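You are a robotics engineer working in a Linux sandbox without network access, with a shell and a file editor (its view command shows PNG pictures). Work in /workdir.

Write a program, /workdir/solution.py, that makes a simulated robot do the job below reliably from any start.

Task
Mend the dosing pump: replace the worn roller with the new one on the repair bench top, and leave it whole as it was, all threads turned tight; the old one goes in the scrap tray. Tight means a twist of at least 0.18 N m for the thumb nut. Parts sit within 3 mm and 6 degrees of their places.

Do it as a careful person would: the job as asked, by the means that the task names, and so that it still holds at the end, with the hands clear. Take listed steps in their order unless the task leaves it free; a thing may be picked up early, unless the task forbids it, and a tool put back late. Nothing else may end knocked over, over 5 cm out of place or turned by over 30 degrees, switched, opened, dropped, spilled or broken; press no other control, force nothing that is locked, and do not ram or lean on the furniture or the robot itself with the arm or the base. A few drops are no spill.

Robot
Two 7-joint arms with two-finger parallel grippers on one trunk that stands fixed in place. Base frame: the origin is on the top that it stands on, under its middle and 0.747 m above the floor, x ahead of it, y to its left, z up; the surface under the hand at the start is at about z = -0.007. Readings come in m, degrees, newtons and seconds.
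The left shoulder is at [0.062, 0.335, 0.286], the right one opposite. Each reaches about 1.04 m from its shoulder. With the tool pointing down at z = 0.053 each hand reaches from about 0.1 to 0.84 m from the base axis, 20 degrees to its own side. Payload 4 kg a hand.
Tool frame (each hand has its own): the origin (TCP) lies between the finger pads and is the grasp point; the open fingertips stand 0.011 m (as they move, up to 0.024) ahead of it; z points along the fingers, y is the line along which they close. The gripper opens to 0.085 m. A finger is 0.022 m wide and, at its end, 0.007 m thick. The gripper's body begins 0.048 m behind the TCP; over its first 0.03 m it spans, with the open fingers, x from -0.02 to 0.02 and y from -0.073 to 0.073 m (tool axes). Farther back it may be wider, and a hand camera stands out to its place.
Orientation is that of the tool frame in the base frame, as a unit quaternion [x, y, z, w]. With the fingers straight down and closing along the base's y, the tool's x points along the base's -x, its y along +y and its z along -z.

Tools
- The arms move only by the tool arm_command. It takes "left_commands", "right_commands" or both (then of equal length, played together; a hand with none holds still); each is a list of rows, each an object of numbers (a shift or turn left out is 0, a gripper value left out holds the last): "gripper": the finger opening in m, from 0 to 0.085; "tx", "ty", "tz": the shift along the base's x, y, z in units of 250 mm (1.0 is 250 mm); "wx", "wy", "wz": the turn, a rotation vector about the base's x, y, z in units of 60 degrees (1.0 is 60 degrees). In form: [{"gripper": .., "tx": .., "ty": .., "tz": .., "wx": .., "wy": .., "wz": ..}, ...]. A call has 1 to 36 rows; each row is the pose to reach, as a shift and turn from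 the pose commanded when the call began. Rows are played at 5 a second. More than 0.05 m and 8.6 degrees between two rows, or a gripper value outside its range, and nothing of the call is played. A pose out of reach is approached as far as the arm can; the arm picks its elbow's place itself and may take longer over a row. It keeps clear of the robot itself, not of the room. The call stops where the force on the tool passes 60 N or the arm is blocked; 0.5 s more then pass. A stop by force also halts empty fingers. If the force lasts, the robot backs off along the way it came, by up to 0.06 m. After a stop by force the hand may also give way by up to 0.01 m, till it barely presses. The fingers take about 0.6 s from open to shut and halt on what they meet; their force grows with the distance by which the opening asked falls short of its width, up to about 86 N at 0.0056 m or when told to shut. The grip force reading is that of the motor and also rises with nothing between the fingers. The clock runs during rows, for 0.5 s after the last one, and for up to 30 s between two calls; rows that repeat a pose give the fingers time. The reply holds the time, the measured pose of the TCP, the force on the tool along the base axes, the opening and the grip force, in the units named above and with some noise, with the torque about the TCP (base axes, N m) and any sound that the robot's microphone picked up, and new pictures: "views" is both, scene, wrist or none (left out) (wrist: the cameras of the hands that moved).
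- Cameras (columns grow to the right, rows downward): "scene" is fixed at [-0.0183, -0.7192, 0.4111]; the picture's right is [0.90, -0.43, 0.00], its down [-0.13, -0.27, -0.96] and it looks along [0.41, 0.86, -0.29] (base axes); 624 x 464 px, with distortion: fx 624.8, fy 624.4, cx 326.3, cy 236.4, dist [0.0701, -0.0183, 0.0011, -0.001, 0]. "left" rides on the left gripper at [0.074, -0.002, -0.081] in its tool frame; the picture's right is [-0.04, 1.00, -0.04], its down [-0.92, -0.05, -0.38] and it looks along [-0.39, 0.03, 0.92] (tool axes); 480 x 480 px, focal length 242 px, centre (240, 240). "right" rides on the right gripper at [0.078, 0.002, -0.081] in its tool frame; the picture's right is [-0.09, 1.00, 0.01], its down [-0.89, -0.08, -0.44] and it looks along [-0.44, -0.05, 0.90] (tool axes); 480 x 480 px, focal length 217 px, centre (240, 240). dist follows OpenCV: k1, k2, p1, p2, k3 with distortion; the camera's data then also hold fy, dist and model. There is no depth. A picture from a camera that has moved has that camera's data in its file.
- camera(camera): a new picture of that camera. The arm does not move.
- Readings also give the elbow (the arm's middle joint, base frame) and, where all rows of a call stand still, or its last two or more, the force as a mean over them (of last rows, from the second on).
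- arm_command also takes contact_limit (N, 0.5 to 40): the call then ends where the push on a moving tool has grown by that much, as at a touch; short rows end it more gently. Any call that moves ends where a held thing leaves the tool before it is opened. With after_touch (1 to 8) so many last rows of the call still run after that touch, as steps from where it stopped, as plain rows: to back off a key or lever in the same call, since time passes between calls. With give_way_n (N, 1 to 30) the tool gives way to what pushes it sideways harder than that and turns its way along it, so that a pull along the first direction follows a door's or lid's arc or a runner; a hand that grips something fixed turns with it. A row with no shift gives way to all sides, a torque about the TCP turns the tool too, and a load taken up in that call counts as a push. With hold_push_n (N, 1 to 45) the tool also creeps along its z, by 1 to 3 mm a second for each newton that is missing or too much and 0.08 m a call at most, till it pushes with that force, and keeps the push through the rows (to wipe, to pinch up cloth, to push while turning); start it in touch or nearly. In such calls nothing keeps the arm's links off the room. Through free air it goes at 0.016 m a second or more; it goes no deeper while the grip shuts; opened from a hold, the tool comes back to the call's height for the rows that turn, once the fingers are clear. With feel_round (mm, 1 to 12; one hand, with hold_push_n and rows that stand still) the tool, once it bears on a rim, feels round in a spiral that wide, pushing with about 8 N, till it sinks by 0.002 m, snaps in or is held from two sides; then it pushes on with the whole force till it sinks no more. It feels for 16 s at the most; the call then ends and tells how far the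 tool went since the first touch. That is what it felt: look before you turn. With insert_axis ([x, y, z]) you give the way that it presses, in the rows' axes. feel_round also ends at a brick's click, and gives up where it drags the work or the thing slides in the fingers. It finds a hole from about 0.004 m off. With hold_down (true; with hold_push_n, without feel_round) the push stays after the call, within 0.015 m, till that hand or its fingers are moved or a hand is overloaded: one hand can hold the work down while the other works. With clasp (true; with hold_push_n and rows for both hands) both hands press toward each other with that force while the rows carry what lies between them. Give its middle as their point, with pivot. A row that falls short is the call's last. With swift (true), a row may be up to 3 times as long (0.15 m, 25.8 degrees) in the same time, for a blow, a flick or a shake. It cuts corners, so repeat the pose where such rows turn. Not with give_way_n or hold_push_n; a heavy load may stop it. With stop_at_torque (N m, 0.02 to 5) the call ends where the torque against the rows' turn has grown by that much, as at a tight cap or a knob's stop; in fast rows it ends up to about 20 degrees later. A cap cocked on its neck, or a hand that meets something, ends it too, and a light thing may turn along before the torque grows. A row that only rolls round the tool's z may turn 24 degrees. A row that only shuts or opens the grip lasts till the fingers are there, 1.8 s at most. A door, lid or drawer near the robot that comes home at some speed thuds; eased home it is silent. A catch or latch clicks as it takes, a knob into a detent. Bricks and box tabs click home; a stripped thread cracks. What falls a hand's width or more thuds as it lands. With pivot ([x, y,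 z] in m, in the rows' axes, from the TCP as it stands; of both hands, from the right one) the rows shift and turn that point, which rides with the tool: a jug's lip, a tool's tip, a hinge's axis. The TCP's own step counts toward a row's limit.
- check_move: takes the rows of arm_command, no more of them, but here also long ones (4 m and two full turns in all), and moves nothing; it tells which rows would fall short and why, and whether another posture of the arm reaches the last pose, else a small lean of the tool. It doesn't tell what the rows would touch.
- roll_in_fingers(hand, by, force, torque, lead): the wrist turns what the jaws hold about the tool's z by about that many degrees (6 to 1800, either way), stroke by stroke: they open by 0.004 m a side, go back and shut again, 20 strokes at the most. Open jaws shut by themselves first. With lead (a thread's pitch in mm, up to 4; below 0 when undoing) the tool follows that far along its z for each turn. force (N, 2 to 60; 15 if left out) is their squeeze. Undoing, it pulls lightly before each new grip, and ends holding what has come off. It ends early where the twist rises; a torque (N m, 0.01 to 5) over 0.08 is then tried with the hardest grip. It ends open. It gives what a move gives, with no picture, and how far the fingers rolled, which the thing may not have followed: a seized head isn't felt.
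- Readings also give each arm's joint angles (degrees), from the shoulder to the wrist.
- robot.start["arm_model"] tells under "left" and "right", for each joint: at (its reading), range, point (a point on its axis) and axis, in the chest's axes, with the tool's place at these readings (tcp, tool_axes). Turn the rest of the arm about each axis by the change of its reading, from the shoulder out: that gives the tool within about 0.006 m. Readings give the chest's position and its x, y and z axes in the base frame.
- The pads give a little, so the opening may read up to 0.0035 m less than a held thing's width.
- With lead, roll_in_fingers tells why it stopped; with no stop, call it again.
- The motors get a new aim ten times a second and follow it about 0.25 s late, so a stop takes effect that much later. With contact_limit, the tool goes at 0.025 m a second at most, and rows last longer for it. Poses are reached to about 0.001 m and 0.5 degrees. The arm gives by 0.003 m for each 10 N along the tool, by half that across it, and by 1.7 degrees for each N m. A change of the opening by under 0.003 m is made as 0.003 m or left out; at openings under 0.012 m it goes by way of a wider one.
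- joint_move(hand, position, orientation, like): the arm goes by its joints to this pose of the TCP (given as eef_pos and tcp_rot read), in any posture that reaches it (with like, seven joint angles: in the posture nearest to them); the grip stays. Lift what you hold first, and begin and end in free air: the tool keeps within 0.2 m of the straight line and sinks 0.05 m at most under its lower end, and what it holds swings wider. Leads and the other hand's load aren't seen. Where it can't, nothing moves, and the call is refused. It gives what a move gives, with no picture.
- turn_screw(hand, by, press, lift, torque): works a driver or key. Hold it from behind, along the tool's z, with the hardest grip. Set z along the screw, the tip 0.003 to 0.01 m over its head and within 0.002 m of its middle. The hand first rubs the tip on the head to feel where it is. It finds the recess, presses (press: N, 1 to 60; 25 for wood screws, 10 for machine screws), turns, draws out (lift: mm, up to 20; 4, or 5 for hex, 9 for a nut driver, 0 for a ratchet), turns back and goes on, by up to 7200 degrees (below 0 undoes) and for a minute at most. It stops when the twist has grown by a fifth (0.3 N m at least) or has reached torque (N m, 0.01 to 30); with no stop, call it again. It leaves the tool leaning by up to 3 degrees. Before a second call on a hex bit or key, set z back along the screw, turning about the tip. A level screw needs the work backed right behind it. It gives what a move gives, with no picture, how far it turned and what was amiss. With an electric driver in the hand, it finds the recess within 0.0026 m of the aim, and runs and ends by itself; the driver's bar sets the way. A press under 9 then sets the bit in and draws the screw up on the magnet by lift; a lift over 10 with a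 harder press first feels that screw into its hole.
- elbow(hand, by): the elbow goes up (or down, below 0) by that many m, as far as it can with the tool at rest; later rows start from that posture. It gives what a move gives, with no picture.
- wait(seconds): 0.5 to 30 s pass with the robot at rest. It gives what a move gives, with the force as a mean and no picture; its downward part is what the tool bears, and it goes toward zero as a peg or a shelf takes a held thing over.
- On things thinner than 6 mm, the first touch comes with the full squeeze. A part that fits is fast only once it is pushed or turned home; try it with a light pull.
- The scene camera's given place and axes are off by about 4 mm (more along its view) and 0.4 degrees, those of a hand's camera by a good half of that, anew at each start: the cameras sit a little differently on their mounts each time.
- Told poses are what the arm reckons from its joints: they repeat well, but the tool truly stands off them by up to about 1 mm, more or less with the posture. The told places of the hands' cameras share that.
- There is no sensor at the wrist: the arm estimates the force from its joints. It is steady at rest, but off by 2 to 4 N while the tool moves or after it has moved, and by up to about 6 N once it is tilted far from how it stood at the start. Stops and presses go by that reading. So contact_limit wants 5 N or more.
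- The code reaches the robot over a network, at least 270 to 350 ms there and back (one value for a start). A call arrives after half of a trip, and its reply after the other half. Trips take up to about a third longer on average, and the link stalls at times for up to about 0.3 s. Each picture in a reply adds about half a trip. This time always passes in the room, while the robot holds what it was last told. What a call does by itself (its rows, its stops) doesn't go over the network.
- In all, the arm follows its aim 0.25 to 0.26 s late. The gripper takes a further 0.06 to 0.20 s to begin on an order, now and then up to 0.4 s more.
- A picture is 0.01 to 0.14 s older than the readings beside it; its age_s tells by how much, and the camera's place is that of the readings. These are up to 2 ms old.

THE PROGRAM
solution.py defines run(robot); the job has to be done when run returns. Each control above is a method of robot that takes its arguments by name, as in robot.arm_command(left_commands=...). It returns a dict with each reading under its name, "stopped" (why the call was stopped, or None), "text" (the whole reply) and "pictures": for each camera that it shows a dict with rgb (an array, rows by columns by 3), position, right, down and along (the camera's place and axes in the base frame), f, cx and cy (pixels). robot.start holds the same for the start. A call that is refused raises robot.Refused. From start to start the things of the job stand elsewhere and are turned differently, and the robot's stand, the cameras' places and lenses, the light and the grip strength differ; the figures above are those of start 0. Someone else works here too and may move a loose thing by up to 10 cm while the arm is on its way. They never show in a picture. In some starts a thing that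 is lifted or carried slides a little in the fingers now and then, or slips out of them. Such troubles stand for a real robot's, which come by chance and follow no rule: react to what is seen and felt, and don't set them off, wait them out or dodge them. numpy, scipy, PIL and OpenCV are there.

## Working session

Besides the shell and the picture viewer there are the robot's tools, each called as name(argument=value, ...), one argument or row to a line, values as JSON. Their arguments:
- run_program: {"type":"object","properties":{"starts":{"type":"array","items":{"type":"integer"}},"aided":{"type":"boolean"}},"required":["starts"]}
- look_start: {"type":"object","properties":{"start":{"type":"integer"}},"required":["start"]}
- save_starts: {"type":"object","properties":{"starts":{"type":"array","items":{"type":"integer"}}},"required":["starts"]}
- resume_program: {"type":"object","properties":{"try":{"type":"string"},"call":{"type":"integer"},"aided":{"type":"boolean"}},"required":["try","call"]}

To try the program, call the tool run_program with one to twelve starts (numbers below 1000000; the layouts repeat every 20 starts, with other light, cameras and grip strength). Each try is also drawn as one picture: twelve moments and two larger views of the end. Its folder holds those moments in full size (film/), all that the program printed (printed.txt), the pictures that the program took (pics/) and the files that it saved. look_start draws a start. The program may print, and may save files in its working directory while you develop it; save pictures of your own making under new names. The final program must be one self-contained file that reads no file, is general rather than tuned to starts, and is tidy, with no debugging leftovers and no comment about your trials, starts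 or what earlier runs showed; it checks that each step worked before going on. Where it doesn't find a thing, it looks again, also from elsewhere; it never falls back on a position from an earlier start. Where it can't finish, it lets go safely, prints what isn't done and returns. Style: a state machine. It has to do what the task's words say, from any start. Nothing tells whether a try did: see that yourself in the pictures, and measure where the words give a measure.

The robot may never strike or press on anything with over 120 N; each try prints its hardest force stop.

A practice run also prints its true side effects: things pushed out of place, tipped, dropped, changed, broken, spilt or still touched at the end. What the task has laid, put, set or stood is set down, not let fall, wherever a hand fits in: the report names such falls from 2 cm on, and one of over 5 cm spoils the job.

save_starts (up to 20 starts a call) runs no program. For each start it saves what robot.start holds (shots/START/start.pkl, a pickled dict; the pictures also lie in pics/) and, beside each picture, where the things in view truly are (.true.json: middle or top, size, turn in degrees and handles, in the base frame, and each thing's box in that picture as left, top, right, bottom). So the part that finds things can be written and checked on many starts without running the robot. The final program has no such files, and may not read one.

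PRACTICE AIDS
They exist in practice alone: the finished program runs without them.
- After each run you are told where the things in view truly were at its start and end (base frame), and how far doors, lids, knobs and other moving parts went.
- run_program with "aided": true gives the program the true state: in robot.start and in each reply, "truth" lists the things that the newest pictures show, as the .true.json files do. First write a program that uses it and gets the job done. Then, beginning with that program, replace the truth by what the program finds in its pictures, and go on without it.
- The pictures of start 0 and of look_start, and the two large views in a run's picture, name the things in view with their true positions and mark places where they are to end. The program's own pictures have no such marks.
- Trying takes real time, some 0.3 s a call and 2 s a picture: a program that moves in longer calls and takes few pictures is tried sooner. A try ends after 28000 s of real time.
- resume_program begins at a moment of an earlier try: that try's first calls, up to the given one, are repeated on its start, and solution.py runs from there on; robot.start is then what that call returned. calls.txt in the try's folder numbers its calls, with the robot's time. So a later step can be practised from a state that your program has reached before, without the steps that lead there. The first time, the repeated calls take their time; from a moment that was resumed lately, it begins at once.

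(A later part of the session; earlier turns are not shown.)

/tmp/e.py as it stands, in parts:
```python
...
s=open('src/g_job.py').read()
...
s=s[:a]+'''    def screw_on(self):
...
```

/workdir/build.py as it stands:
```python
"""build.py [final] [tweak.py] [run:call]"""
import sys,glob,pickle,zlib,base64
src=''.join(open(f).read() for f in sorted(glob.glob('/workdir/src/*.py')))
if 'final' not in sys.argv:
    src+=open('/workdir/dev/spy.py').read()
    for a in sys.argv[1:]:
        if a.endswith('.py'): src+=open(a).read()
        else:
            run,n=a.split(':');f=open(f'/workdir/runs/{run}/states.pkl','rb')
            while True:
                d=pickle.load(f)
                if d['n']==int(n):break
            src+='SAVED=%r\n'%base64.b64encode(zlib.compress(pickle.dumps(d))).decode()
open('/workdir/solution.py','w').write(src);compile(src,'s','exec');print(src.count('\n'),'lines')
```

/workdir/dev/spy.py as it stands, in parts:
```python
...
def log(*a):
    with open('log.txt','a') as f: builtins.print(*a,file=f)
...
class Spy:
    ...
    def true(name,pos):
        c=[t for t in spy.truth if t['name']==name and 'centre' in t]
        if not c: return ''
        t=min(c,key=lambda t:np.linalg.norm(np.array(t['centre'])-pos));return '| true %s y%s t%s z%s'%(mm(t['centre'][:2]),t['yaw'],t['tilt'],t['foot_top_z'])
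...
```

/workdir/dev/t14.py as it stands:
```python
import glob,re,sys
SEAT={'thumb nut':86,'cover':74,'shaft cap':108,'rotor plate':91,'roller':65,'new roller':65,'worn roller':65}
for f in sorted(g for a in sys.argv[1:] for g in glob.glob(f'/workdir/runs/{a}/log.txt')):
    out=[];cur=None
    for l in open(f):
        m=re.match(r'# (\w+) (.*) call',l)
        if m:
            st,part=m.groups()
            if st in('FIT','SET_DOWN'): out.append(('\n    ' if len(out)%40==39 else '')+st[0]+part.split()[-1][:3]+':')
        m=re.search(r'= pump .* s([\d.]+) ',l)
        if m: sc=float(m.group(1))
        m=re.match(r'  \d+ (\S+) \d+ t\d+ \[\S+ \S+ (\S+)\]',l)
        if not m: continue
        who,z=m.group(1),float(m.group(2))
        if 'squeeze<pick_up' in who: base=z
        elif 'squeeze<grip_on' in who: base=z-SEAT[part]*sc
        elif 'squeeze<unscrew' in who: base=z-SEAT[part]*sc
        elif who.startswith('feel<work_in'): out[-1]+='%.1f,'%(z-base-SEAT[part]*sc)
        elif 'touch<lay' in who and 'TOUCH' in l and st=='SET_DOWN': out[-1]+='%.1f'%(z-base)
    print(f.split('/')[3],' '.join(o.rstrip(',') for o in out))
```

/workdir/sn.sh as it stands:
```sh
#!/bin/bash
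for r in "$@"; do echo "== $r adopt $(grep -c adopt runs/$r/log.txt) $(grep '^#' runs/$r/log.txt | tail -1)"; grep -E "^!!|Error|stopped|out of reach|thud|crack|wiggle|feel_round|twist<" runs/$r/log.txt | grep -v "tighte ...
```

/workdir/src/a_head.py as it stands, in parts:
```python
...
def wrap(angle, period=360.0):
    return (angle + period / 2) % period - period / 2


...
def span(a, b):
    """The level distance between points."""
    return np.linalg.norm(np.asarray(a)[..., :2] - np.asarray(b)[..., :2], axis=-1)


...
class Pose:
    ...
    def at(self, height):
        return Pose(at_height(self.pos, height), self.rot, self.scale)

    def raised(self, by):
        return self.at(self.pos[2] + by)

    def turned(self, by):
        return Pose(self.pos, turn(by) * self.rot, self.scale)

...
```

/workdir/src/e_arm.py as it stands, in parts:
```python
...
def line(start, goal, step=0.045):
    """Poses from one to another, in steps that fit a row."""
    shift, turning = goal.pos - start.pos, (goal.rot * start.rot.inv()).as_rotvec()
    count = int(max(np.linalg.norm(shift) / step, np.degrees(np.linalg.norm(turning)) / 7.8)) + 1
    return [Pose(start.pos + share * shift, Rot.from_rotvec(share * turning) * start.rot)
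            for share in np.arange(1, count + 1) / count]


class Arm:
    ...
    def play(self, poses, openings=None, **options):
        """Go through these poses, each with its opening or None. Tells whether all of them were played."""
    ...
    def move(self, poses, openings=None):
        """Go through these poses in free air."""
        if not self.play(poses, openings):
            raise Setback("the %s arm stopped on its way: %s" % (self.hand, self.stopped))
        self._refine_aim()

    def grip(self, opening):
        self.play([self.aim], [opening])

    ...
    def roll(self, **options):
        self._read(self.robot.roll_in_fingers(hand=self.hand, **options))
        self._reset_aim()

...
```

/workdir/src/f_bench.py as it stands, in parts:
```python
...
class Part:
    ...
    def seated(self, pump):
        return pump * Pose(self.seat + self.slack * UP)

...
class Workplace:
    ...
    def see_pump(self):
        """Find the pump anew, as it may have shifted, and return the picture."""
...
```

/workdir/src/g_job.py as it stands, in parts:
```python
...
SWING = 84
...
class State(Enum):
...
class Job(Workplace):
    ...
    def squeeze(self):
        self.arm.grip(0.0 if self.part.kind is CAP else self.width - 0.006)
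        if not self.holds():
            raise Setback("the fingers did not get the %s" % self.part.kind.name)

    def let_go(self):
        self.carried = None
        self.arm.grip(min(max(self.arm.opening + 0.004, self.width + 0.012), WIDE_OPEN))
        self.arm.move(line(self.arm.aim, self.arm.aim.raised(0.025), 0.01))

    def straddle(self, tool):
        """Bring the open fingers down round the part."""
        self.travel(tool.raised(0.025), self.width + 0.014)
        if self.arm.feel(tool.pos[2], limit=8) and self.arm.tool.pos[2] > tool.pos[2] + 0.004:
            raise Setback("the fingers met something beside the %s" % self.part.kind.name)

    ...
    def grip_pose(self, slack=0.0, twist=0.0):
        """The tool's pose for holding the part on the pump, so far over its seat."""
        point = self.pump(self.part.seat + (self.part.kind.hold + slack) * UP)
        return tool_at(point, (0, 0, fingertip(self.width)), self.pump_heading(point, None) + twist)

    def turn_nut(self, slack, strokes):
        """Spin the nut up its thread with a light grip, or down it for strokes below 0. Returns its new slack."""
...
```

run_program(
  starts=[25,35,31,27,30,32],
  aided=true,
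)

```text
start 25: the program ran to its end; ended at 1556 s after 487 calls; force stops 0; side effects: head base was pushed out of place; picture: runs/025_start25/film.png
truly, at the start (base frame, m): roller middle [0.467, -0.093, 0.012], turned 169.0 degrees; roller middle [0.517, 0.037, 0.082], turned -167.0 degrees; roller middle [0.563, 0.048, 0.082], turned -167.0 degrees; rotor plate middle [0.536, 0.063, 0.105], turned -167.0 degrees; pump cover middle [0.54, 0.043, 0.106], turned -167.0 degrees; shaft cap middle [0.537, 0.056, 0.122], turned -167.0 degrees; thumb nut middle [0.552, -0.01, 0.106], turned -110.0 degrees; thumb nut middle [0.587, 0.102, 0.107], turned 72.0 degrees; thumb nut middle [0.472, 0.076, 0.105], turned -167.0 degrees; worn roller middle [0.531, 0.083, 0.082], turned -167.0 degrees; head scrap top [0.733, 0.086, 0.002], turned -164.0 degrees; leaflet middle [0.471, -0.252, 0.141], turned 177.0 degrees; pump body middle [0.537, 0.057, 0.061], turned -167.0 degrees
truly, at the end (base frame, m): roller middle [0.486, -0.071, 0.082], turned -75.0 degrees; roller middle [0.513, -0.031, 0.082], turned -4.0 degrees; roller middle [0.466, -0.028, 0.082], turned -4.0 degrees; rotor plate middle [0.488, -0.05, 0.105], turned -4.0 degrees; pump cover middle [0.489, -0.03, 0.106], turned -4.0 degrees; shaft cap middle [0.488, -0.043, 0.122], turned -86.0 degrees; thumb nut middle [0.494, 0.024, 0.105], turned 121.0 degrees; thumb nut middle [0.427, -0.073, 0.105], turned -75.0 degrees; thumb nut middle [0.544, -0.082, 0.105], turned -49.0 degrees; worn roller middle [0.745, 0.077, 0.016], turned -114.0 degrees; head scrap top [0.734, 0.085, 0.002], turned -164.0 degrees; pump body middle [0.488, -0.045, 0.061], turned -4.0 degrees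; leaflet middle [0.471, -0.252, 0.141], turned 177.0 degrees

start 35: the program ran to its end; ended at 1246 s after 401 calls; force stops 0; side effects: none; picture: runs/025_start35/film.png
truly, at the start (base frame, m): roller middle [0.583, 0.043, 0.01], turned -61.0 degrees; roller middle [0.519, -0.083, 0.077], turned -3.0 degrees; roller middle [0.474, -0.081, 0.077], turned -3.0 degrees; rotor plate middle [0.495, -0.101, 0.098], turned -3.0 degrees; pump cover middle [0.496, -0.083, 0.1], turned -3.0 degrees; shaft cap middle [0.496, -0.095, 0.114], turned -3.0 degrees; thumb nut middle [0.499, -0.03, 0.099], turned -3.0 degrees; thumb nut middle [0.438, -0.124, 0.099], turned -3.0 degrees; thumb nut middle [0.55, -0.13, 0.099], turned -3.0 degrees; worn roller middle [0.494, -0.121, 0.077], turned -3.0 degrees; head scrap top [0.219, -0.042, 0.0], turned 27.0 degrees; leaflet middle [0.472, 0.219, 0.123], turned -1.0 degrees; pump body middle [0.496, -0.096, 0.056], turned -3.0 degrees; scrap tray middle [0.219, -0.042, 0.011], turned 27.0 degrees
truly, at the end (base frame, m): roller middle [0.495, -0.123, 0.077], turned -11.0 degrees; roller middle [0.52, -0.085, 0.077], turned -4.0 degrees; roller middle [0.475, -0.082, 0.077], turned -4.0 degrees; rotor plate middle [0.497, -0.103, 0.098], turned -4.0 degrees; pump cover middle [0.498, -0.085, 0.1], turned -4.0 degrees; shaft cap middle [0.497, -0.097, 0.114], turned 76.0 degrees; thumb nut middle [0.501, -0.032, 0.099], turned -91.0 degrees; thumb nut middle [0.438, -0.126, 0.099], turned -112.0 degrees; thumb nut middle [0.551, -0.133, 0.099], turned -91.0 degrees; worn roller middle [0.216, -0.049, 0.014], turned -29.0 degrees; head scrap top [0.219, -0.043, 0.0], turned 27.0 degrees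; pump body middle [0.497, -0.099, 0.056], turned -4.0 degrees; scrap tray middle [0.219, -0.043, 0.011], turned 27.0 degrees

start 31: the program ran to its end; ended at 1468 s after 430 calls; force stops 0; side effects: none; picture: runs/025_start31/film.png
truly, at the start (base frame, m): roller middle [0.394, 0.055, 0.012], turned -15.0 degrees; roller middle [0.505, 0.081, 0.076], turned -172.0 degrees; roller middle [0.549, 0.086, 0.076], turned -172.0 degrees; rotor plate middle [0.525, 0.102, 0.097], turned -172.0 degrees; pump cover middle [0.527, 0.084, 0.098], turned -172.0 degrees; shaft cap middle [0.526, 0.096, 0.113], turned -172.0 degrees; thumb nut middle [0.534, 0.034, 0.098], turned 102.0 degrees; thumb nut middle [0.575, 0.134, 0.097], turned -172.0 degrees; thumb nut middle [0.468, 0.12, 0.097], turned -172.0 degrees; worn roller middle [0.522, 0.121, 0.076], turned -172.0 degrees; head scrap top [0.824, 0.059, 0.003], turned -156.0 degrees; leaflet middle [0.464, -0.196, 0.134], turned -165.0 degrees; pump body middle [0.525, 0.098, 0.057], turned -172.0 degrees
truly, at the end (base frame, m): roller middle [0.519, 0.122, 0.076], turned -53.0 degrees; roller middle [0.504, 0.081, 0.076], turned -169.0 degrees; roller middle [0.547, 0.089, 0.076], turned -169.0 degrees; rotor plate middle [0.522, 0.104, 0.097], turned -169.0 degrees; pump cover middle [0.526, 0.086, 0.098], turned -169.0 degrees; shaft cap middle [0.523, 0.097, 0.113], turned 111.0 degrees; thumb nut middle [0.535, 0.036, 0.097], turned 108.0 degrees; thumb nut middle [0.571, 0.138, 0.097], turned -166.0 degrees; thumb nut middle [0.464, 0.118, 0.097], turned -78.0 degrees; worn roller middle [0.832, 0.056, 0.016], turned -110.0 degrees; head scrap top [0.825, 0.059, 0.003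], turned -156.0 degrees; pump body middle [0.523, 0.099, 0.057], turned -169.0 degrees; brass piston middle [0.376, -0.794, 0.022], turned 6.0 degrees; leaflet middle [0.464, -0.196, 0.134], turned -165.0 degrees

start 27: the program ran to its end; ended at 1231 s after 379 calls; force stops 0; side effects: none; picture: runs/025_start27/film.png
truly, at the start (base frame, m): roller middle [0.352, 0.06, 0.008], turned -128.0 degrees; roller middle [0.485, -0.025, 0.071], turned -170.0 degrees; roller middle [0.527, -0.018, 0.071], turned -170.0 degrees; rotor plate middle [0.503, -0.003, 0.091], turned -170.0 degrees; pump cover middle [0.506, -0.02, 0.093], turned -170.0 degrees; shaft cap middle [0.504, -0.009, 0.107], turned -170.0 degrees; thumb nut middle [0.514, -0.069, 0.092], turned -170.0 degrees; thumb nut middle [0.551, 0.03, 0.092], turned -170.0 degrees; thumb nut middle [0.447, 0.012, 0.093], turned -27.0 degrees; worn roller middle [0.5, 0.015, 0.071], turned -170.0 degrees; head scrap top [0.695, 0.062, 0.0], turned -169.0 degrees; leaflet middle [0.395, -0.279, 0.122], turned -170.0 degrees; pump body middle [0.504, -0.008, 0.052], turned -170.0 degrees; leaflet middle [0.544, -0.59, 0.122], turned -26.0 degrees; scrap tray middle [0.695, 0.062, 0.01], turned -169.0 degrees
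truly, at the end (base frame, m): roller middle [0.5, 0.014, 0.071], turned -165.0 degrees; roller middle [0.485, -0.026, 0.071], turned -171.0 degrees; roller middle [0.527, -0.019, 0.071], turned -171.0 degrees; rotor plate middle [0.503, -0.005, 0.091], turned -171.0 degrees; pump cover middle [0.506, -0.021, 0.093], turned -171.0 degrees; shaft cap middle [0.504, -0.01, 0.107], turned 108.0 degrees; thumb nut middle [0.513, -0.071, 0.092], turned -120.0 degrees; thumb nut middle [0.552, 0.028, 0.092], turned -95.0 degrees; thumb nut middle [0.447, 0.012, 0.092], turned 36.0 degrees; worn roller middle [0.703, 0.061, 0.012], turned -110.0 degrees; head scrap top [0.696, 0.062, 0.0], turned -169.0 degrees; pump body middle [0.504, -0.009, 0.052], turned -171.0 degrees; brass piston middle [0.247, -0.83, 0.02], turned -3.0 degrees

start 30: the program ran to its end; ended at 1217 s after 375 calls; force stops 0; side effects: none; picture: runs/025_start30/film.png
truly, at the start (base frame, m): roller middle [0.479, 0.155, 0.008], turned -40.0 degrees; roller middle [0.476, -0.037, 0.069], turned 160.0 degrees; roller middle [0.515, -0.051, 0.069], turned 160.0 degrees; rotor plate middle [0.501, -0.027, 0.089], turned 160.0 degrees; pump cover middle [0.496, -0.043, 0.09], turned 160.0 degrees; shaft cap middle [0.499, -0.032, 0.104], turned 160.0 degrees; thumb nut middle [0.479, -0.088, 0.09], turned 39.0 degrees; thumb nut middle [0.558, -0.022, 0.09], turned 109.0 degrees; thumb nut middle [0.461, 0.013, 0.09], turned 28.0 degrees; worn roller middle [0.508, -0.01, 0.069], turned 160.0 degrees; head scrap top [0.779, 0.063, 0.0], turned -165.0 degrees; leaflet middle [0.497, -0.274, 0.126], turned 156.0 degrees; pump body middle [0.5, -0.031, 0.051], turned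 160.0 degrees
truly, at the end (base frame, m): roller middle [0.509, -0.009, 0.069], turned -126.0 degrees; roller middle [0.477, -0.036, 0.069], turned 160.0 degrees; roller middle [0.517, -0.05, 0.069], turned 160.0 degrees; rotor plate middle [0.503, -0.026, 0.089], turned 160.0 degrees; pump cover middle [0.497, -0.041, 0.09], turned 160.0 degrees; shaft cap middle [0.501, -0.032, 0.104], turned 81.0 degrees; thumb nut middle [0.481, -0.087, 0.089], turned -75.0 degrees; thumb nut middle [0.56, -0.021, 0.089], turned -13.0 degrees; thumb nut middle [0.463, 0.014, 0.089], turned -92.0 degrees; worn roller middle [0.788, 0.059, 0.012], turned -114.0 degrees; head scrap top [0.779, 0.063, 0.0], turned -165.0 degrees; pump body middle [0.502, -0.03, 0.051], turned 160.0 degrees; leaflet middle [0.408, -0.592, 0.126], turned -19.0 degrees; brass piston middle [0.185, -0.848, 0.017], turned -7.0 degrees

start 32: the program ran to its end; ended at 1301 s after 381 calls; force stops 0; side effects: none; picture: runs/025_start32/film.png
truly, at the start (base frame, m): roller middle [0.411, 0.154, 0.007], turned 13.0 degrees; roller middle [0.5, -0.051, 0.07], turned -173.0 degrees; roller middle [0.542, -0.046, 0.07], turned -173.0 degrees; rotor plate middle [0.519, -0.03, 0.089], turned -173.0 degrees; pump cover middle [0.521, -0.047, 0.091], turned -173.0 degrees; shaft cap middle [0.52, -0.036, 0.105], turned -173.0 degrees; thumb nut middle [0.527, -0.096, 0.09], turned -1.0 degrees; thumb nut middle [0.568, 0.001, 0.09], turned 68.0 degrees; thumb nut middle [0.464, -0.013, 0.091], turned 83.0 degrees; worn roller middle [0.516, -0.012, 0.07], turned -173.0 degrees; head scrap top [0.806, 0.035, -0.001], turned 155.0 degrees; pump body middle [0.519, -0.035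, 0.051], turned -173.0 degrees; leaflet middle [0.556, -0.335, 0.123], turned 177.0 degrees
truly, at the end (base frame, m): roller middle [0.516, -0.012, 0.07], turned -40.0 degrees; roller middle [0.5, -0.051, 0.07], turned -172.0 degrees; roller middle [0.542, -0.045, 0.07], turned -172.0 degrees; rotor plate middle [0.519, -0.03, 0.089], turned -173.0 degrees; pump cover middle [0.52, -0.047, 0.091], turned -172.0 degrees; shaft cap middle [0.52, -0.036, 0.105], turned 107.0 degrees; thumb nut middle [0.528, -0.096, 0.09], turned 82.0 degrees; thumb nut middle [0.567, 0.001, 0.09], turned 165.0 degrees; thumb nut middle [0.464, -0.013, 0.09], turned 172.0 degrees; worn roller middle [0.811, 0.033, 0.011], turned -111.0 degrees; head scrap top [0.805, 0.035, -0.001], turned 155.0 degrees; pump body middle [0.519, -0.035, 0.051], turned -172.0 degrees; leaflet middle [0.432, -0.607, 0.123], turned -7.0 degrees; brass piston middle [0.23, -0.852, 0.016], turned -5.0 degrees
```

```bash
cd /workdir; N=8 ./sn.sh $(ls runs | grep ^025)
```

```text
== 025_start25 adopt 3 # WITHDRAW thumb nut call 486 real 2267
  206 wiggle<work_in<fit 14 t669 [529.4 82.3 137.4] h-76.9 p0 w20.8 g50 F[-1 1 -0] T0.01 q10,43,-31,82,23,61,31 e9 
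  225 wiggle<work_in<fit 14 t711 [535.8 55.6 150.5] h-31.1 p-0 w21.8 g44 F[-0 -1 2] T0.04 q20,42,-18,77,13,63,-9 e5 
  268 wiggle<work_in<fit 14 t794 [536.4 54.9 147.4] h-30.2 p0 w35.5 g51 F[1 -0 5] T0.04 q22,42,-15,77,11,62,-8 e4 
  270 feel_round<work_in<fit 5 t813 [537.3 55.6 146.4] h-27.8 p0 w35.5 g52 F[-0 -3 9] T0.21 q22,41,-14,78,10,62,-9 e4  the left tool went since the fi
  272 twist<work_in<fit 36 t824 [536.7 58.1 146.5] h-28.2 p0 w35.5 g51 F[3 -0 3] T-0.04 q22,41,-14,78,10,62,-9 e4 stopped in row 36 (left hand): the t
!! FIT: the cover does not go onto its seat
  310 wiggle<work_in<fit 14 t899 [585.1 105.9 152.5] h-23.7 p-0 w25.9 g43 F[-0 2 6] T0.06 q18,44,-9,72,7,66,-4 e3 
  312 feel_round<work_in<fit 5 t906 [584.6 107.5 145.2] h-23.7 p0 w25.9 g43 F[1 -1 4] T0.16 q18,43,-9,73,7,64,-4 e3 stopped in row 5 (left hand): it s
== 025_start27 adopt 2 # WITHDRAW thumb nut call 378 real 1780
  203 wiggle<work_in<fit 14 t656 [499.1 14.1 124.7] h-80.7 p0 w18.8 g49 F[0 1 -0] T-0.02 q11,50,-47,80,37,66,18 e14 
!! The pump is mended and the worn roller is scrapped.
== 025_start30 adopt 2 # WITHDRAW thumb nut call 374 real 1712
  275 wiggle<work_in<fit 14 t810 [556.5 -21.5 130.8] h-36.0 p-0 w22.8 g37 F[-2 0 -1] T-0.13 q24,52,-26,63,21,70,-12 e7 
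!! The pump is mended and the worn roller is scrapped.
== 025_start31 adopt 3 # WITHDRAW thumb nut call 429 real 2172
!! SCREW_ON: row 2 steps farther than a row can; nothing moved
  357 wiggle<work_in<fit 14 t1151 [465.5 118.8 143.6] h-28.4 p-0 w24.1 g23 F[-2 0 3] T0.08 q8,34,-29,98,20,54,-16 e8 
  359 feel_round<work_in<fit 5 t1156 [463.9 119.3 137.0] h-28.1 p-0 w24.1 g22 F[-0 -0 2] T0.11 q8,34,-29,98,20,52,-17 e8 stopped in row 5 (left hand):
  396 wiggle<work_in<fit 14 t1312 [536.3 36.0 142.1] h-32.0 p0 w24.4 g23 F[-2 2 -1] T0.25 q32,42,2,76,-2,62,2 e-0 
!! The pump is mended and the worn roller is scrapped.
== 025_start32 adopt 2 # WITHDRAW thumb nut call 380 real 1923
!! The pump is mended and the worn roller is scrapped.
== 025_start35 adopt 2 # WITHDRAW thumb nut call 400 real 1697
  238 wiggle<work_in<fit 14 t736 [495.5 -97.4 139.1] h29.0 p-0 w17.3 g34 F[-3 1 1] T-0.29 q45,36,28,92,-19,57,17 e7 
!! PICK_UP: the fingers did not get the cover
!! The pump is mended and the worn roller is scrapped.
```

```bash
cd /workdir && cat > tg.sh <<'E'
#!/bin/bash
for r in "$@"; do echo "== $r"; awk '/# SCREW_ON/{c=1} c' runs/$r/log.txt | grep -E "^ = pump|roll<|turns_tight<tighten 15|^!!|^ = top" | sed -E 's/ q[-0-9,]+ e[-0-9]+//; s/the twist at the wrist rose to the torque asked for/ROSE/; s/\((left|right) hand\): the torque grew.*//; s/ s[01]\.[0-9]+ .*//; s/ t[0-9]+ \[/ [/; s/turns_tight<tighten/TT/; s/\| true.*//' | cut -c1-150 | head -${N:-60}; done
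E
chmod +x tg.sh; ./tg.sh 025_start25; N=18 ./tg.sh 025_start35 025_start30
```

```text
== 025_start25
  331 roll<tighten 0 [585.9 105.2 139.8] h-68.2 p-0 w38.4 g0 F[1 -2 3] T0.10 ROSE NUT-64 PUMP-177 fingers rolled: 352.0 strokes: 4
  335 TT 15 [586.3 107.9 138.6] h-50.6 p0 w25.9 g87 F[2 3 2] T0.01 stopped in row 15 
 = pump [521.0 90.5 -2.1] y163.32
!! PICK_UP: the fingers did not get the thumb nut
 = pump [521.0 90.7 -2.1] y163.33
!! SET_DOWN: the thumb nut takes another grip to be stood up
 = pump [521.1 90.5 -2.1] y163.29
 = pump [521.2 90.7 -2.1] y163.26
 = pump [521.1 90.9 -2.1] y163.06
 = top 133.5 (+0.9) 
  431 roll<tighten 0 [474.7 140.9 138.8] h-51.0 p-1 w38.4 g0 F[-0 -1 1] T0.08 ROSE NUT-26 PUMP165 fingers rolled: 329.0 strokes: 4
  435 TT 15 [476.6 139.9 138.9] h-53.6 p0 w25.9 g86 F[2 1 2] T0.31 stopped in row 15 
 = pump [517.1 87.4 -2.1] y156.98
 = pump [516.8 87.2 -2.1] y156.91
 = top 133.5 (+0.9) 
  466 roll<tighten 0 [491.4 24.6 139.1] h53.1 p-0 w38.1 g0 F[-0 -0 1] T0.01 ROSE NUT125 PUMP-2 fingers rolled: 533.0 strokes: 7
  470 TT 15 [491.5 24.3 139.2] h-37.3 p1 w26.2 g88 F[2 1 4] T0.02 stopped in row 3 
 = pump [487.9 -43.6 -2.1] y-4.76
 = pump [488.0 -43.8 -4.0] y-4.74
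!! The pump is mended and the worn roller is scrapped.
== 025_start35
  319 roll<tighten 0 [437.5 -125.7 131.3] h-110.0 p0 w37.5 g0 F[-0 0 -1] T-0.30 ROSE NUT-96 PUMP-4 fingers rolled: 263.0 strokes: 3
  323 TT 15 [438.2 -125.7 131.0] h9.8 p-0 w24.8 g34 F[-0 1 0] T-0.28 stopped in row 11 
 = pump [495.7 -97.2 -4.5] y-3.74
 = pump [496.1 -97.3 -4.5] y-3.69
 = top 124.0 (-0.5) 
  353 roll<tighten 0 [550.0 -132.3 131.3] h-113.7 p0 w37.5 g0 F[0 2 -1] T-0.37 ROSE NUT-81 PUMP-3 fingers rolled: 243.0 strokes: 3
  357 TT 15 [550.2 -132.1 131.9] h12.7 p0 w24.8 g34 F[-0 2 0] T-0.01 stopped in row 6 
 = pump [496.1 -97.2 -4.5] y-3.63
 = pump [496.0 -97.1 -4.5] y-3.74
 = top 123.9 (-0.6) 
  386 roll<tighten 0 [500.3 -32.1 131.1] h-95.3 p-0 w37.5 g0 F[-1 1 -0] T-0.34 ROSE NUT-84 PUMP-4 fingers rolled: 422.0 strokes: 4
  390 TT 15 [500.2 -31.9 131.3] h31.5 p0 w24.8 g33 F[-2 1 0] T-0.27 stopped in row 3 
 = pump [496.2 -97.2 -4.5] y-3.85
 = pump [496.1 -97.1 -2.4] y-3.90
!! The pump is mended and the worn roller is scrapped.
== 025_start30
  292 roll<tighten 0 [556.3 -21.7 122.4] h-75.6 p0 w34.0 g0 F[-1 0 -2] T-0.12 ROSE NUT-172 PUMP159 fingers rolled: 459.0 strokes: 5
  296 TT 15 [558.8 -21.5 121.9] h-36.4 p0 w23.1 g64 F[2 1 -1] T0.06 stopped in row 2 
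 = pump [500.4 -32.6 -4.9] y159.79
 = pump [500.7 -32.4 -4.9] y159.66
 = top 112.8 (-0.3) 
  326 roll<tighten 0 [462.4 14.1 122.0] h-90.3 p-0 w34.0 g0 F[-1 0 -1] T-0.18 ROSE NUT108 PUMP160 fingers rolled: 299.0 strokes: 4
  330 TT 15 [462.7 13.3 121.3] h-39.5 p-0 w22.8 g64 F[-4 -3 -1] T-0.31 stopped in row 2 
 = pump [499.1 -30.9 -4.9] y159.96
 = pump [499.1 -31.1 -4.9] y159.97
 = top 112.6 (-0.5) 
  360 roll<tighten 0 [478.2 -87.0 121.9] h-86.5 p-0 w34.0 g0 F[0 -0 -1] T-0.10 ROSE NUT130 PUMP160 fingers rolled: 283.0 strokes: 4
  364 TT 15 [480.8 -86.8 121.0] h-50.9 p0 w23.1 g64 F[0 -0 0] T0.26 stopped in row 5 
 = pump [500.8 -31.3 -4.9] y160.08
 = pump [500.7 -31.3 -5.3] y160.13
!! The pump is mended and the worn roller is scrapped.
```

```bash
cd /workdir && grep -B6 -A1 "row 2 steps" runs/025_start31/log.txt | cut -c1-170; cat > dev/x3.py <<'E'
def print(*a): log('!!',*a)
def tweak(job,spy):
    def rel(nut):
        p=nut.seated(job.pump).pos;n=min([x for x in spy.truth if x['name']=='thumb nut'],key=lambda x:span(x['centre'],p))
        return wrap(n['yaw']-[x for x in spy.truth if x['name']=='pump body'][0]['yaw'])
    def tight_x():
        arm=job.arm;job.see_pump();nut=job.part=min(job.nuts,key=lambda n:abs(rel(n)));log('!! rel',rel(nut));nut.slack=0.0
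        def again(tw):
            job.let_go();job.see_pump();job.straddle(job.grip_pose(0,tw))
        job.straddle(job.grip_pose(0,-SWING))
        for tq in (None,0.1,0.14):
            job.squeeze();start=arm.aim;arm.play([start.turned(a) for a in range(3,16,3)]);arm.grip(job.width+0.008)
            arm.move(line(arm.aim,job.grip_pose(0,-SWING)));job.turn_nut(0,2);log('!! roll',tq)
            for k in range(6):
                arm.move(line(arm.aim,job.grip_pose(0,SWING)))
                arm.roll(by=float(rel(nut)%360+25),lead=1,**({'torque':tq} if tq else {}))
                if abs(rel(nut))<20 : break
            again(-SWING)
        for push in (0,0.005,0.01):
            again(0);arm.grip(0.0);h=arm.aim.pos[2];log('!! push',push)
            arm.play(line(arm.aim,arm.aim.raised(-push),0.002))
            for k in range(3): arm.play([arm.aim.turned(-a) for a in range(2,12,2)])
            arm.play(line(arm.aim,arm.aim.at(h),0.002))
        job.let_go()
        return State.END
    job.next_step=tight_x
E
python3 build.py dev/x3.py
```

```text
  327 feel<touch<feel_top 19 t1013 [467.0 119.3 149.1] h-28.2 p-0 w0.0 g28 F[-0 1 2] T0.15 q29,30,3,98,-2,52,3 e-0 TOUCH10
  328 feel_top 1 t1014 [466.3 119.8 172.3] h-28.2 p0 w0.0 g28 F[-1 -1 -1] T-0.03 q29,28,3,96,-2,56,2 e-0 
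 = top 124.8 (+1.2) | true [466.0 120.0] y100.0 t0 z[0.083, 0.124]
# SCREW_ON thumb nut call 328 real 1436
  329 travel<straddle 14 t1018 [466.5 119.3 162.7] h56.2 p-0 w38.0 g0 F[-0 0 -0] T0.26 q43,30,24,97,-14,56,-71 e-5 
  330 feel<straddle<screw_on 2 t1020 [466.7 119.5 137.4] h56.1 p-0 w38.0 g0 F[-1 1 1] T0.28 q42,32,23,99,-15,52,-70 e-5 
!! SCREW_ON: row 2 steps farther than a row can; nothing moved
# BACK_OFF thumb nut call 331 real 1440
1707 lines
```

run_program(
  starts=[25,35,27],
  aided=true,
)

```text
start 25: the program ran to its end; ended at 647 s after 146 calls; force stops 0; side effects: head base was pushed out of place; picture: runs/026_start25/film.png
truly, at the start (base frame, m): roller middle [0.467, -0.093, 0.012], turned 169.0 degrees; roller middle [0.517, 0.037, 0.082], turned -167.0 degrees; roller middle [0.563, 0.048, 0.082], turned -167.0 degrees; rotor plate middle [0.536, 0.063, 0.105], turned -167.0 degrees; pump cover middle [0.54, 0.043, 0.106], turned -167.0 degrees; shaft cap middle [0.537, 0.056, 0.122], turned -167.0 degrees; thumb nut middle [0.552, -0.01, 0.106], turned -110.0 degrees; thumb nut middle [0.587, 0.102, 0.107], turned 72.0 degrees; thumb nut middle [0.472, 0.076, 0.105], turned -167.0 degrees; worn roller middle [0.531, 0.083, 0.082], turned -167.0 degrees; head scrap top [0.733, 0.086, 0.002], turned -164.0 degrees; leaflet middle [0.471, -0.252, 0.141], turned 177.0 degrees; pump body middle [0.537, 0.057, 0.061], turned -167.0 degrees
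truly, at the end (base frame, m): roller middle [0.422, -0.128, 0.012], turned 165.0 degrees; roller middle [0.49, 0.128, 0.082], turned -51.0 degrees; roller middle [0.462, 0.167, 0.082], turned -54.0 degrees; rotor plate middle [0.46, 0.135, 0.105], turned -54.0 degrees; pump cover middle [0.476, 0.147, 0.106], turned -54.0 degrees; shaft cap middle [0.465, 0.14, 0.122], turned -54.0 degrees; thumb nut middle [0.52, 0.18, 0.106], turned 3.0 degrees; thumb nut middle [0.403, 0.168, 0.107], turned -175.0 degrees; thumb nut middle [0.472, 0.073, 0.105], turned -89.0 degrees; worn roller middle [0.443, 0.123, 0.082], turned -53.0 degrees; head scrap top [0.733, 0.086, 0.002], turned -164.0 degrees; pump body middle [0.464, 0.139, 0.061], turned -54.0 degrees; scrap tray middle [0.733, 0.086, 0.013], turned -164.0 degrees; leaflet middle [0.471, -0.252, 0.141], turned 177.0 degrees

start 35: the program ran to its end; ended at 476 s after 122 calls; force stops 0; side effects: none; picture: runs/026_start35/film.png
truly, at the start (base frame, m): roller middle [0.583, 0.043, 0.01], turned -61.0 degrees; roller middle [0.519, -0.083, 0.077], turned -3.0 degrees; roller middle [0.474, -0.081, 0.077], turned -3.0 degrees; rotor plate middle [0.495, -0.101, 0.098], turned -3.0 degrees; pump cover middle [0.496, -0.083, 0.1], turned -3.0 degrees; shaft cap middle [0.496, -0.095, 0.114], turned -3.0 degrees; thumb nut middle [0.499, -0.03, 0.099], turned -3.0 degrees; thumb nut middle [0.438, -0.124, 0.099], turned -3.0 degrees; thumb nut middle [0.55, -0.13, 0.099], turned -3.0 degrees; worn roller middle [0.494, -0.121, 0.077], turned -3.0 degrees; head scrap top [0.219, -0.042, 0.0], turned 27.0 degrees; leaflet middle [0.472, 0.219, 0.123], turned -1.0 degrees; pump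 body middle [0.496, -0.096, 0.056], turned -3.0 degrees; scrap tray middle [0.219, -0.042, 0.011], turned 27.0 degrees
truly, at the end (base frame, m): roller middle [0.583, 0.043, 0.01], turned -61.0 degrees; roller middle [0.519, -0.083, 0.077], turned -3.0 degrees; roller middle [0.473, -0.081, 0.077], turned -3.0 degrees; rotor plate middle [0.495, -0.102, 0.098], turned -3.0 degrees; pump cover middle [0.496, -0.083, 0.1], turned -3.0 degrees; shaft cap middle [0.495, -0.095, 0.114], turned -3.0 degrees; thumb nut middle [0.498, -0.03, 0.099], turned -33.0 degrees; thumb nut middle [0.438, -0.125, 0.099], turned -3.0 degrees; thumb nut middle [0.55, -0.13, 0.099], turned -3.0 degrees; worn roller middle [0.494, -0.121, 0.077], turned -3.0 degrees; head scrap top [0.219, -0.042, 0.0], turned 27.0 degrees; pump body middle [0.495, -0.097, 0.056], turned -3.0 degrees; leaflet middle [0.472, 0.219, 0.123], turned -1.0 degrees; scrap tray middle [0.219, -0.042, 0.011], turned 27.0 degrees

start 27: the program ran to its end; ended at 522 s after 128 calls; force stops 0; side effects: none; picture: runs/026_start27/film.png
truly, at the start (base frame, m): roller middle [0.352, 0.06, 0.008], turned -128.0 degrees; roller middle [0.485, -0.025, 0.071], turned -170.0 degrees; roller middle [0.527, -0.018, 0.071], turned -170.0 degrees; rotor plate middle [0.503, -0.003, 0.091], turned -170.0 degrees; pump cover middle [0.506, -0.02, 0.093], turned -170.0 degrees; shaft cap middle [0.504, -0.009, 0.107], turned -170.0 degrees; thumb nut middle [0.514, -0.069, 0.092], turned -170.0 degrees; thumb nut middle [0.551, 0.03, 0.092], turned -170.0 degrees; thumb nut middle [0.447, 0.012, 0.093], turned -27.0 degrees; worn roller middle [0.5, 0.015, 0.071], turned -170.0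 degrees; head scrap top [0.695, 0.062, 0.0], turned -169.0 degrees; leaflet middle [0.395, -0.279, 0.122], turned -170.0 degrees; pump body middle [0.504, -0.008, 0.052], turned -170.0 degrees; leaflet middle [0.544, -0.59, 0.122], turned -26.0 degrees; scrap tray middle [0.695, 0.062, 0.01], turned -169.0 degrees
truly, at the end (base frame, m): roller middle [0.352, 0.06, 0.008], turned -128.0 degrees; roller middle [0.513, -0.014, 0.071], turned 153.0 degrees; roller middle [0.551, -0.033, 0.071], turned 153.0 degrees; rotor plate middle [0.54, -0.007, 0.091], turned 153.0 degrees; pump cover middle [0.533, -0.022, 0.093], turned 153.0 degrees; shaft cap middle [0.538, -0.012, 0.107], turned 153.0 degrees; thumb nut middle [0.51, -0.067, 0.092], turned 85.0 degrees; thumb nut middle [0.599, -0.009, 0.092], turned 153.0 degrees; thumb nut middle [0.505, 0.039, 0.093], turned -64.0 degrees; worn roller middle [0.549, 0.01, 0.071], turned 153.0 degrees; head scrap top [0.695, 0.062, 0.0], turned -169.0 degrees; pump body middle [0.538, -0.011, 0.052], turned 153.0 degrees; leaflet middle [0.395, -0.279, 0.122], turned -170.0 degrees; scrap tray middle [0.695, 0.062, 0.01], turned -169.0 degrees; brass piston middle [0.247, -0.83, 0.02], turned -3.0 degrees
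```

```bash
cd /workdir && for r in runs/026*; do echo == $r; grep -E "roll<|tight_x 5 .*g[1-9][0-9]|^!! (r|p)|Error" $r/log.txt | sed -E 's/ q[-0-9,]+ e[-0-9]+//; s/the twist at the wrist rose to the torque asked for/ROSE/; s/ t[0-9]+ \[[^]]*\]//; s/ p-?[0-9] w[0-9.]+//; s/<?tight_x//' | cut -c1-150 | head -40; done
```

```text
== runs/026_start25
!! rel 0.0
  37  5 h-101.3 g43 F[0 -0 3] T0.08  NUT15 PUMP-167
!! roll None
  42 roll 0 h-83.8 g0 F[1 -1 1] T0.02  NUT-22 PUMP-170 fingers rolled: 376.0 strokes: 3
  44 roll 0 h90.1 g0 F[0 0 0] T0.09 it turns too hard, or the strokes slip, at about 0.53 N m NUT-30 PUMP45 fingers rolled: 157.0 strokes: 12
  46 roll 0 h83.4 g0 F[0 -1 -0] T0.04 it turns too hard, or the strokes slip, at about 0.63 N m NUT-27 PUMP25 fingers rolled: 16.0 strokes: 4
  48 roll 0 h91.3 g0 F[-0 1 0] T0.00  NUT-41 PUMP45 fingers rolled: 358.0 strokes: 6
  50 roll 0 h91.3 g0 F[-0 0 0] T0.10 it turns too hard, or the strokes slip, at about 0.88 N m NUT-39 PUMP39 fingers rolled: 3.0 strokes: 4
  52 roll 0 h-56.8 g0 F[1 0 1] T0.07  NUT-44 PUMP56 fingers rolled: 346.0 strokes: 8
  66  5 h-102.0 g43 F[-2 -1 1] T-0.03  NUT-43 PUMP69
!! roll 0.1
  71 roll 0 h49.7 g1 F[1 2 2] T0.14 ROSE NUT-14 PUMP6 fingers rolled: 1.0 strokes: 2
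  85  5 h-101.6 g42 F[-1 3 1] T0.00  NUT0 PUMP7
!! roll 0.14
  90 roll 0 h-50.3 g0 F[-1 -1 1] T0.09 ROSE NUT-8 PUMP8 fingers rolled: 324.0 strokes: 4
!! push 0
  105  5 h-42.1 g86 F[3 3 2] T0.22  NUT-15 PUMP5
  106  5 h-52.2 g87 F[-1 -3 6] T0.20  NUT-18 PUMP-2
  107  5 h-62.3 g87 F[-2 -1 6] T0.33  NUT-20 PUMP-10
!! push 0.005
  123  5 h-42.3 g87 F[-0 -1 8] T0.37  NUT-24 PUMP-16
  124  5 h-52.5 g87 F[-1 -4 10] T0.12  NUT-26 PUMP-24
  125  5 h-62.0 g86 F[-3 -1 15] T-0.02  NUT-28 PUMP-31
!! push 0.01
  141  5 h-41.8 g87 F[1 -2 20] T0.32  NUT-32 PUMP-37
  142  5 h-51.8 g86 F[-2 -1 22] T0.07  NUT-34 PUMP-45
  143  5 h-61.5 g86 F[-1 -3 21] T0.39  NUT-35 PUMP-53
== runs/026_start27
!! rel 0.0
  37  5 h-110.9 g48 F[-1 -4 0] T0.03  NUT15 PUMP-171
!! roll None
  42 roll 0 h12.7 g0 F[-1 0 -1] T-0.03 it turns too hard, or the strokes slip, at about 0.65 N m NUT-33 PUMP-172 fingers rolled: 355.0 strokes: 6
  44 roll 0 h81.9 g0 F[1 1 -2] T-0.06 it turns too hard, or the strokes slip, at about 0.62 N m NUT-40 PUMP-180 fingers rolled: 19.0 strokes: 4
  46 roll 0 h92.8 g0 F[2 -0 -0] T-0.11 it turns too hard, or the strokes slip, at about 0.67 N m NUT-40 PUMP171 fingers rolled: 8.0 strokes: 4
  48 roll 0 h91.8 g0 F[-0 -1 -2] T-0.22 it turns too hard, or the strokes slip, at about 0.67 N m NUT-38 PUMP161 fingers rolled: 9.0 strokes: 4
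  50 roll 0 h98.8 g0 F[1 -0 -2] T0.10 it turns too hard, or the strokes slip, at about 0.76 N m NUT-40 PUMP157 fingers rolled: 2.0 strokes: 4
  52 roll 0 h42.3 g0 F[1 -1 -1] T0.05 it turns too hard, or the strokes slip, at about 0.61 N m NUT-41 PUMP157 fingers rolled: 2.0 strokes: 4
  66  5 h-111.3 g50 F[-0 -1 4] T-0.08  NUT-28 PUMP157
!! roll 0.1
  71 roll 0 h-65.4 g0 F[-0 -0 -2] T0.15 ROSE NUT-4 PUMP157 fingers rolled: 278.0 strokes: 4
  79  5 h-111.1 g48 F[1 0 -2] T0.00  NUT11 PUMP157
!! roll 0.14
  84 roll 0 h-79.6 g0 F[-0 -1 -1] T0.02 ROSE NUT-15 PUMP157 fingers rolled: 340.0 strokes: 4
!! push 0
  99  5 h-51.3 g83 F[-4 -1 -0] T0.31  NUT-22 PUMP156
  100  5 h-61.2 g83 F[-0 0 1] T0.16  NUT-30 PUMP156
  101  5 h-70.9 g83 F[-2 2 1] T0.57  NUT-38 PUMP155
!! push 0.005
  111  5 h-50.9 g83 F[-3 -0 6] T0.61  NUT-40 PUMP155
  112  5 h-60.7 g83 F[-3 0 7] T0.60  NUT-47 PUMP155
  113  5 h-70.6 g83 F[-2 -2 5] T0.83  NUT-54 PUMP154
!! push 0.01
  122  5 h-42.1 g83 F[-5 4 16] T-0.05  NUT-55 PUMP154
  123  5 h-50.2 g83 F[-4 1 13] T0.93  NUT-56 PUMP154
  124  5 h-60.1 g82 F[-4 0 13] T0.67  NUT-64 PUMP154
  125  5 h-70.5 g83 F[-1 -2 14] T0.55  NUT-68 PUMP154
  126  5 h-71.4 g83 F[-1 -5 -1] T0.03  NUT-68 PUMP153
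== runs/026_start35
!! rel 0.0
  37  5 h-34.1 g20 F[1 1 2] T-0.17  NUT15 PUMP-3
!! roll None
  42 roll 0 h-17.6 g0 F[0 1 0] T-0.31  NUT-20 PUMP-3 fingers rolled: 376.0 strokes: 3
  44 roll 0 h166.8 g0 F[-0 1 -0] T-0.26 it turns too hard, or the strokes slip, at about 0.54 N m NUT-26 PUMP-3 fingers rolled: 9.0 strokes: 4
  46 roll 0 h160.2 g0 F[-0 1 -0] T-0.13 it turns too hard, or the strokes slip, at about 0.53 N m NUT-28 PUMP-3 fingers rolled: 9.0 strokes: 4
  48 roll 0 h153.3 g0 F[0 0 -1] T-0.20 it turns too hard, or the strokes slip, at about 0.53 N m NUT-32 PUMP-3 fingers rolled: 14.0 strokes: 4
  50 roll 0 h161.0 g0 F[-0 1 0] T-0.22 it turns too hard, or the strokes slip, at about 0.58 N m NUT-27 PUMP-3 fingers rolled: 9.0 strokes: 4
  52 roll 0 h112.8 g0 F[-1 1 -0] T-0.24 it turns too hard, or the strokes slip, at about 0.62 N m NUT-30 PUMP-3 fingers rolled: 8.0 strokes: 4
  60  5 h-34.3 g20 F[3 1 0] T-0.51  NUT-30 PUMP-3
!! roll 0.1
  65 roll 0 h112.3 g0 F[-0 1 -1] T-0.19 ROSE NUT-8 PUMP-3 fingers rolled: 42.0 strokes: 2
  73  5 h-34.1 g20 F[0 2 -0] T-0.29  NUT7 PUMP-3
!! roll 0.14
  78 roll 0 h7.2 g0 F[0 1 -0] T-0.41 ROSE NUT-8 PUMP-3 fingers rolled: 337.0 strokes: 4
!! push 0
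  93  5 h25.4 g34 F[-0 2 1] T0.05  NUT-17 PUMP-3
  94  5 h15.7 g34 F[-1 1 2] T0.00  NUT-22 PUMP-3
  95  5 h5.8 g33 F[1 1 1] T0.16  NUT-24 PUMP-3
!! push 0.005
  105  5 h25.8 g34 F[-2 -1 8] T0.19  NUT-25 PUMP-3
  106  5 h15.5 g34 F[-1 1 7] T0.08  NUT-29 PUMP-3
  107  5 h5.4 g34 F[-2 0 7] T0.00  NUT-29 PUMP-3
!! push 0.01
  116  5 h34.8 g33 F[-6 -2 18] T-0.04  NUT-29 PUMP-3
  117  5 h25.5 g34 F[-3 -1 14] T-0.04  NUT-30 PUMP-3
  118  5 h15.9 g34 F[-3 -1 14] T0.10  NUT-30 PUMP-3
  119  5 h5.3 g34 F[-1 0 13] T-0.13  NUT-30 PUMP-3
  120  5 h5.0 g34 F[4 3 1] T-0.16  NUT-30 PUMP-3
```

```bash
cd /workdir && grep -E "^  (9[2-5]|10[3-7]|11[4-9]) " runs/026_start35/log.txt | sed -E 's/.*\[[-0-9. ]* ([0-9.]*)\] h.* (g[0-9]*) F\[[-0-9]* [-0-9]* ([-0-9]*)\].*/\1:\3/' | tr '\n' ' '; echo; python3 dev/t14.py '025*' | cut -c1-330; grep -B7 -A6 "did not get the thumb nut" runs/025_start25/log.txt | sed -E 's/ q[-0-9,]+ e[-0-9]+//' | cut -c1-150; grep "= top" runs/025*/log.txt | sed -E 's/.*start([0-9]+).*\((.*)\).*/\1 \2/' | awk '{a[$1]=a[$1]" "$2} END{for(k in a) print k,a[k]}'; grep -h "press_home.*snap" runs/025*/log.txt | cut -c1-100
```

```text
131.2:2 131.1:1 131.1:2 131.1:1 131.1:1 131.1:10 130.9:8 130.8:7 130.4:7 131.6:1 131.9:0 131.8:18 131.0:14 130.2:14 129.2:13 
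025_start25 Snut:1.2 Snut:1.4 Snut:2.0 Scov:0.5 Scap:0.1 Spla:0.4 Frol:32.4,0.0 Fpla:24.6,-0.5 Fcap:0.7 Fcov:6.8,6.7,5.7,5.9 Scov:6.5 Fcov:-0.6 Fnut:6.8,5.7,-1.4 Snut:1.8 Snut:27.3 Fnut:-1.0 Fnut:-1.3
025_start27 Snut:1.5 Snut:1.6 Snut:1.6 Scov:0.1 Scap:-0.4 Spla:-0.2 Frol:29.8,0.6 Fpla:0.2 Fcap:1.4 Fcov:0.0 Fnut:-1.4 Fnut:-1.8 Fnut:-1.6
025_start30 Snut:2.6 Snut:2.4 Snut:2.4 Scov:0.7 Scap:0.4 Spla:0.6 Frol:0.3 Fpla:-0.1 Fcap:1.0 Fcov:-0.7 Fnut:3.5,-2.6 Fnut:-2.3 Fnut:-2.4
025_start31 Snut:1.3 Snut:1.1 Snut:1.4 Scov:0.5 Scap:0.2 Spla:0.5 Frol:0.2 Fpla:-0.4 Fcap:0.9 Fcov:-0.4 Fnut:-1.4 Fnut:-1.0 Fnut:7.4,6.2,0.1 Fnut:4.6,-0.9
025_start32 Snut:1.0 Snut:1.1 Snut:0.6 Scov:0.3 Scap:-0.1 Spla:-0.1 Frol:0.7 Fpla:0.1 Fcap:1.6 Fcov:-0.2 Fnut:-1.0 Fnut:-0.9 Fnut:-1.2
025_start35 Snut:3.3 Snut:2.7 Snut:3.1 Scov:0.5 Scap:0.2 Spla:0.3 Frol:0.3 Fpla:-0.2 Fcap:6.5,0.9 Fcov:-0.4 Fnut:-3.0 Fnut:-2.8 Fnut:-2.7
  346 travel<look 16 t1063 [311.5 24.4 132.8] h-51.1 p-0 w85.1 g0 F[4 1 0] T0.04 
  347 PIC left
 = part thumb nut True BENCH [340.1 -10.9 -2.1] y-102.8 t0 ax-50 | true [341.0 -11.0] y73.0 t0 z[-0.001, 0.043]
# PICK_UP thumb nut call 347 real 1572
  348 travel<straddle 5 t1066 [340.0 -10.8 78.7] h-51.0 p0 w40.3 g0 F[4 0 2] T0.03 
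  349 feel<straddle<pick_up 2 t1068 [340.0 -10.8 53.4] h-51.0 p0 w40.3 g0 F[4 0 4] T0.00 
  350 grip<squeeze<pick_up 1 t1069 [340.1 -10.8 53.9] h-51.0 p0 w20.5 g0 F[4 0 4] T0.01 
!! PICK_UP: the fingers did not get the thumb nut
# BACK_OFF thumb nut call 350 real 1575
  351 grip<let_go<back_off 1 t1070 [340.1 -10.8 53.8] h-51.0 p0 w38.4 g0 F[4 0 4] T0.00 
  352 let_go<back_off 3 t1072 [339.8 -10.6 79.2] h-51.0 p0 w38.4 g0 F[3 0 0] T0.06 
# NEXT_STEP thumb nut call 352 real 1576
  353 travel<look 9 t1075 [481.5 111.2 193.5] h-28.4 p0 w85.1 g0 F[3 1 1] T0.03 
  354 PIC left
25  -0.7 +1.0 +0.9 -0.2 -0.1 +1.0 +0.9 +0.9
27  -0.8 +0.6 +0.7 +0.0 -0.0 -0.1 -0.1 +0.1
30  -0.9 +0.7 +0.8 +0.1 +0.1 -0.6 -0.3 -0.5
31  -1.4 +0.7 +0.8 -0.5 -0.2 +0.9 +1.2 +1.0 +1.0
32  -1.1 +0.5 +0.6 +0.2 +0.1 +1.0 +0.9 +0.8
35  -1.0 +1.0 +1.1 -0.1 +0.1 -0.5 -0.5 -0.6
  255 press_home 3 t765 [536.2 55.6 152.7] h-30.7 p0 w0.0 g77 F[-6 1 25] T0.17 q21,41,-16,77,12,63,-
  250 press_home 3 t749 [503.3 -11.2 136.8] h-38.1 p0 w0.0 g73 F[-4 3 21] T-0.19 q22,46,-31,76,24,65
  245 press_home 3 t748 [497.9 -30.8 133.8] h-40.0 p0 w0.0 g54 F[-6 6 15] T-0.05 q24,47,-30,74,24,65
  256 press_home 3 t782 [525.8 97.5 143.5] h-27.2 p0 w0.0 g29 F[-12 6 41] T0.14 q15,39,-20,85,15,58,
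  249 press_home 3 t769 [519.4 -35.3 135.0] h-39.0 p1 w0.0 g33 F[-7 7 26] T0.17 q22,51,-36,69,30,69,
  252 press_home 3 t759 [495.8 -97.4 144.5] h28.8 p0 w0.0 g24 F[-11 -4 34] T-0.27 q44,36,27,92,-18,5
```

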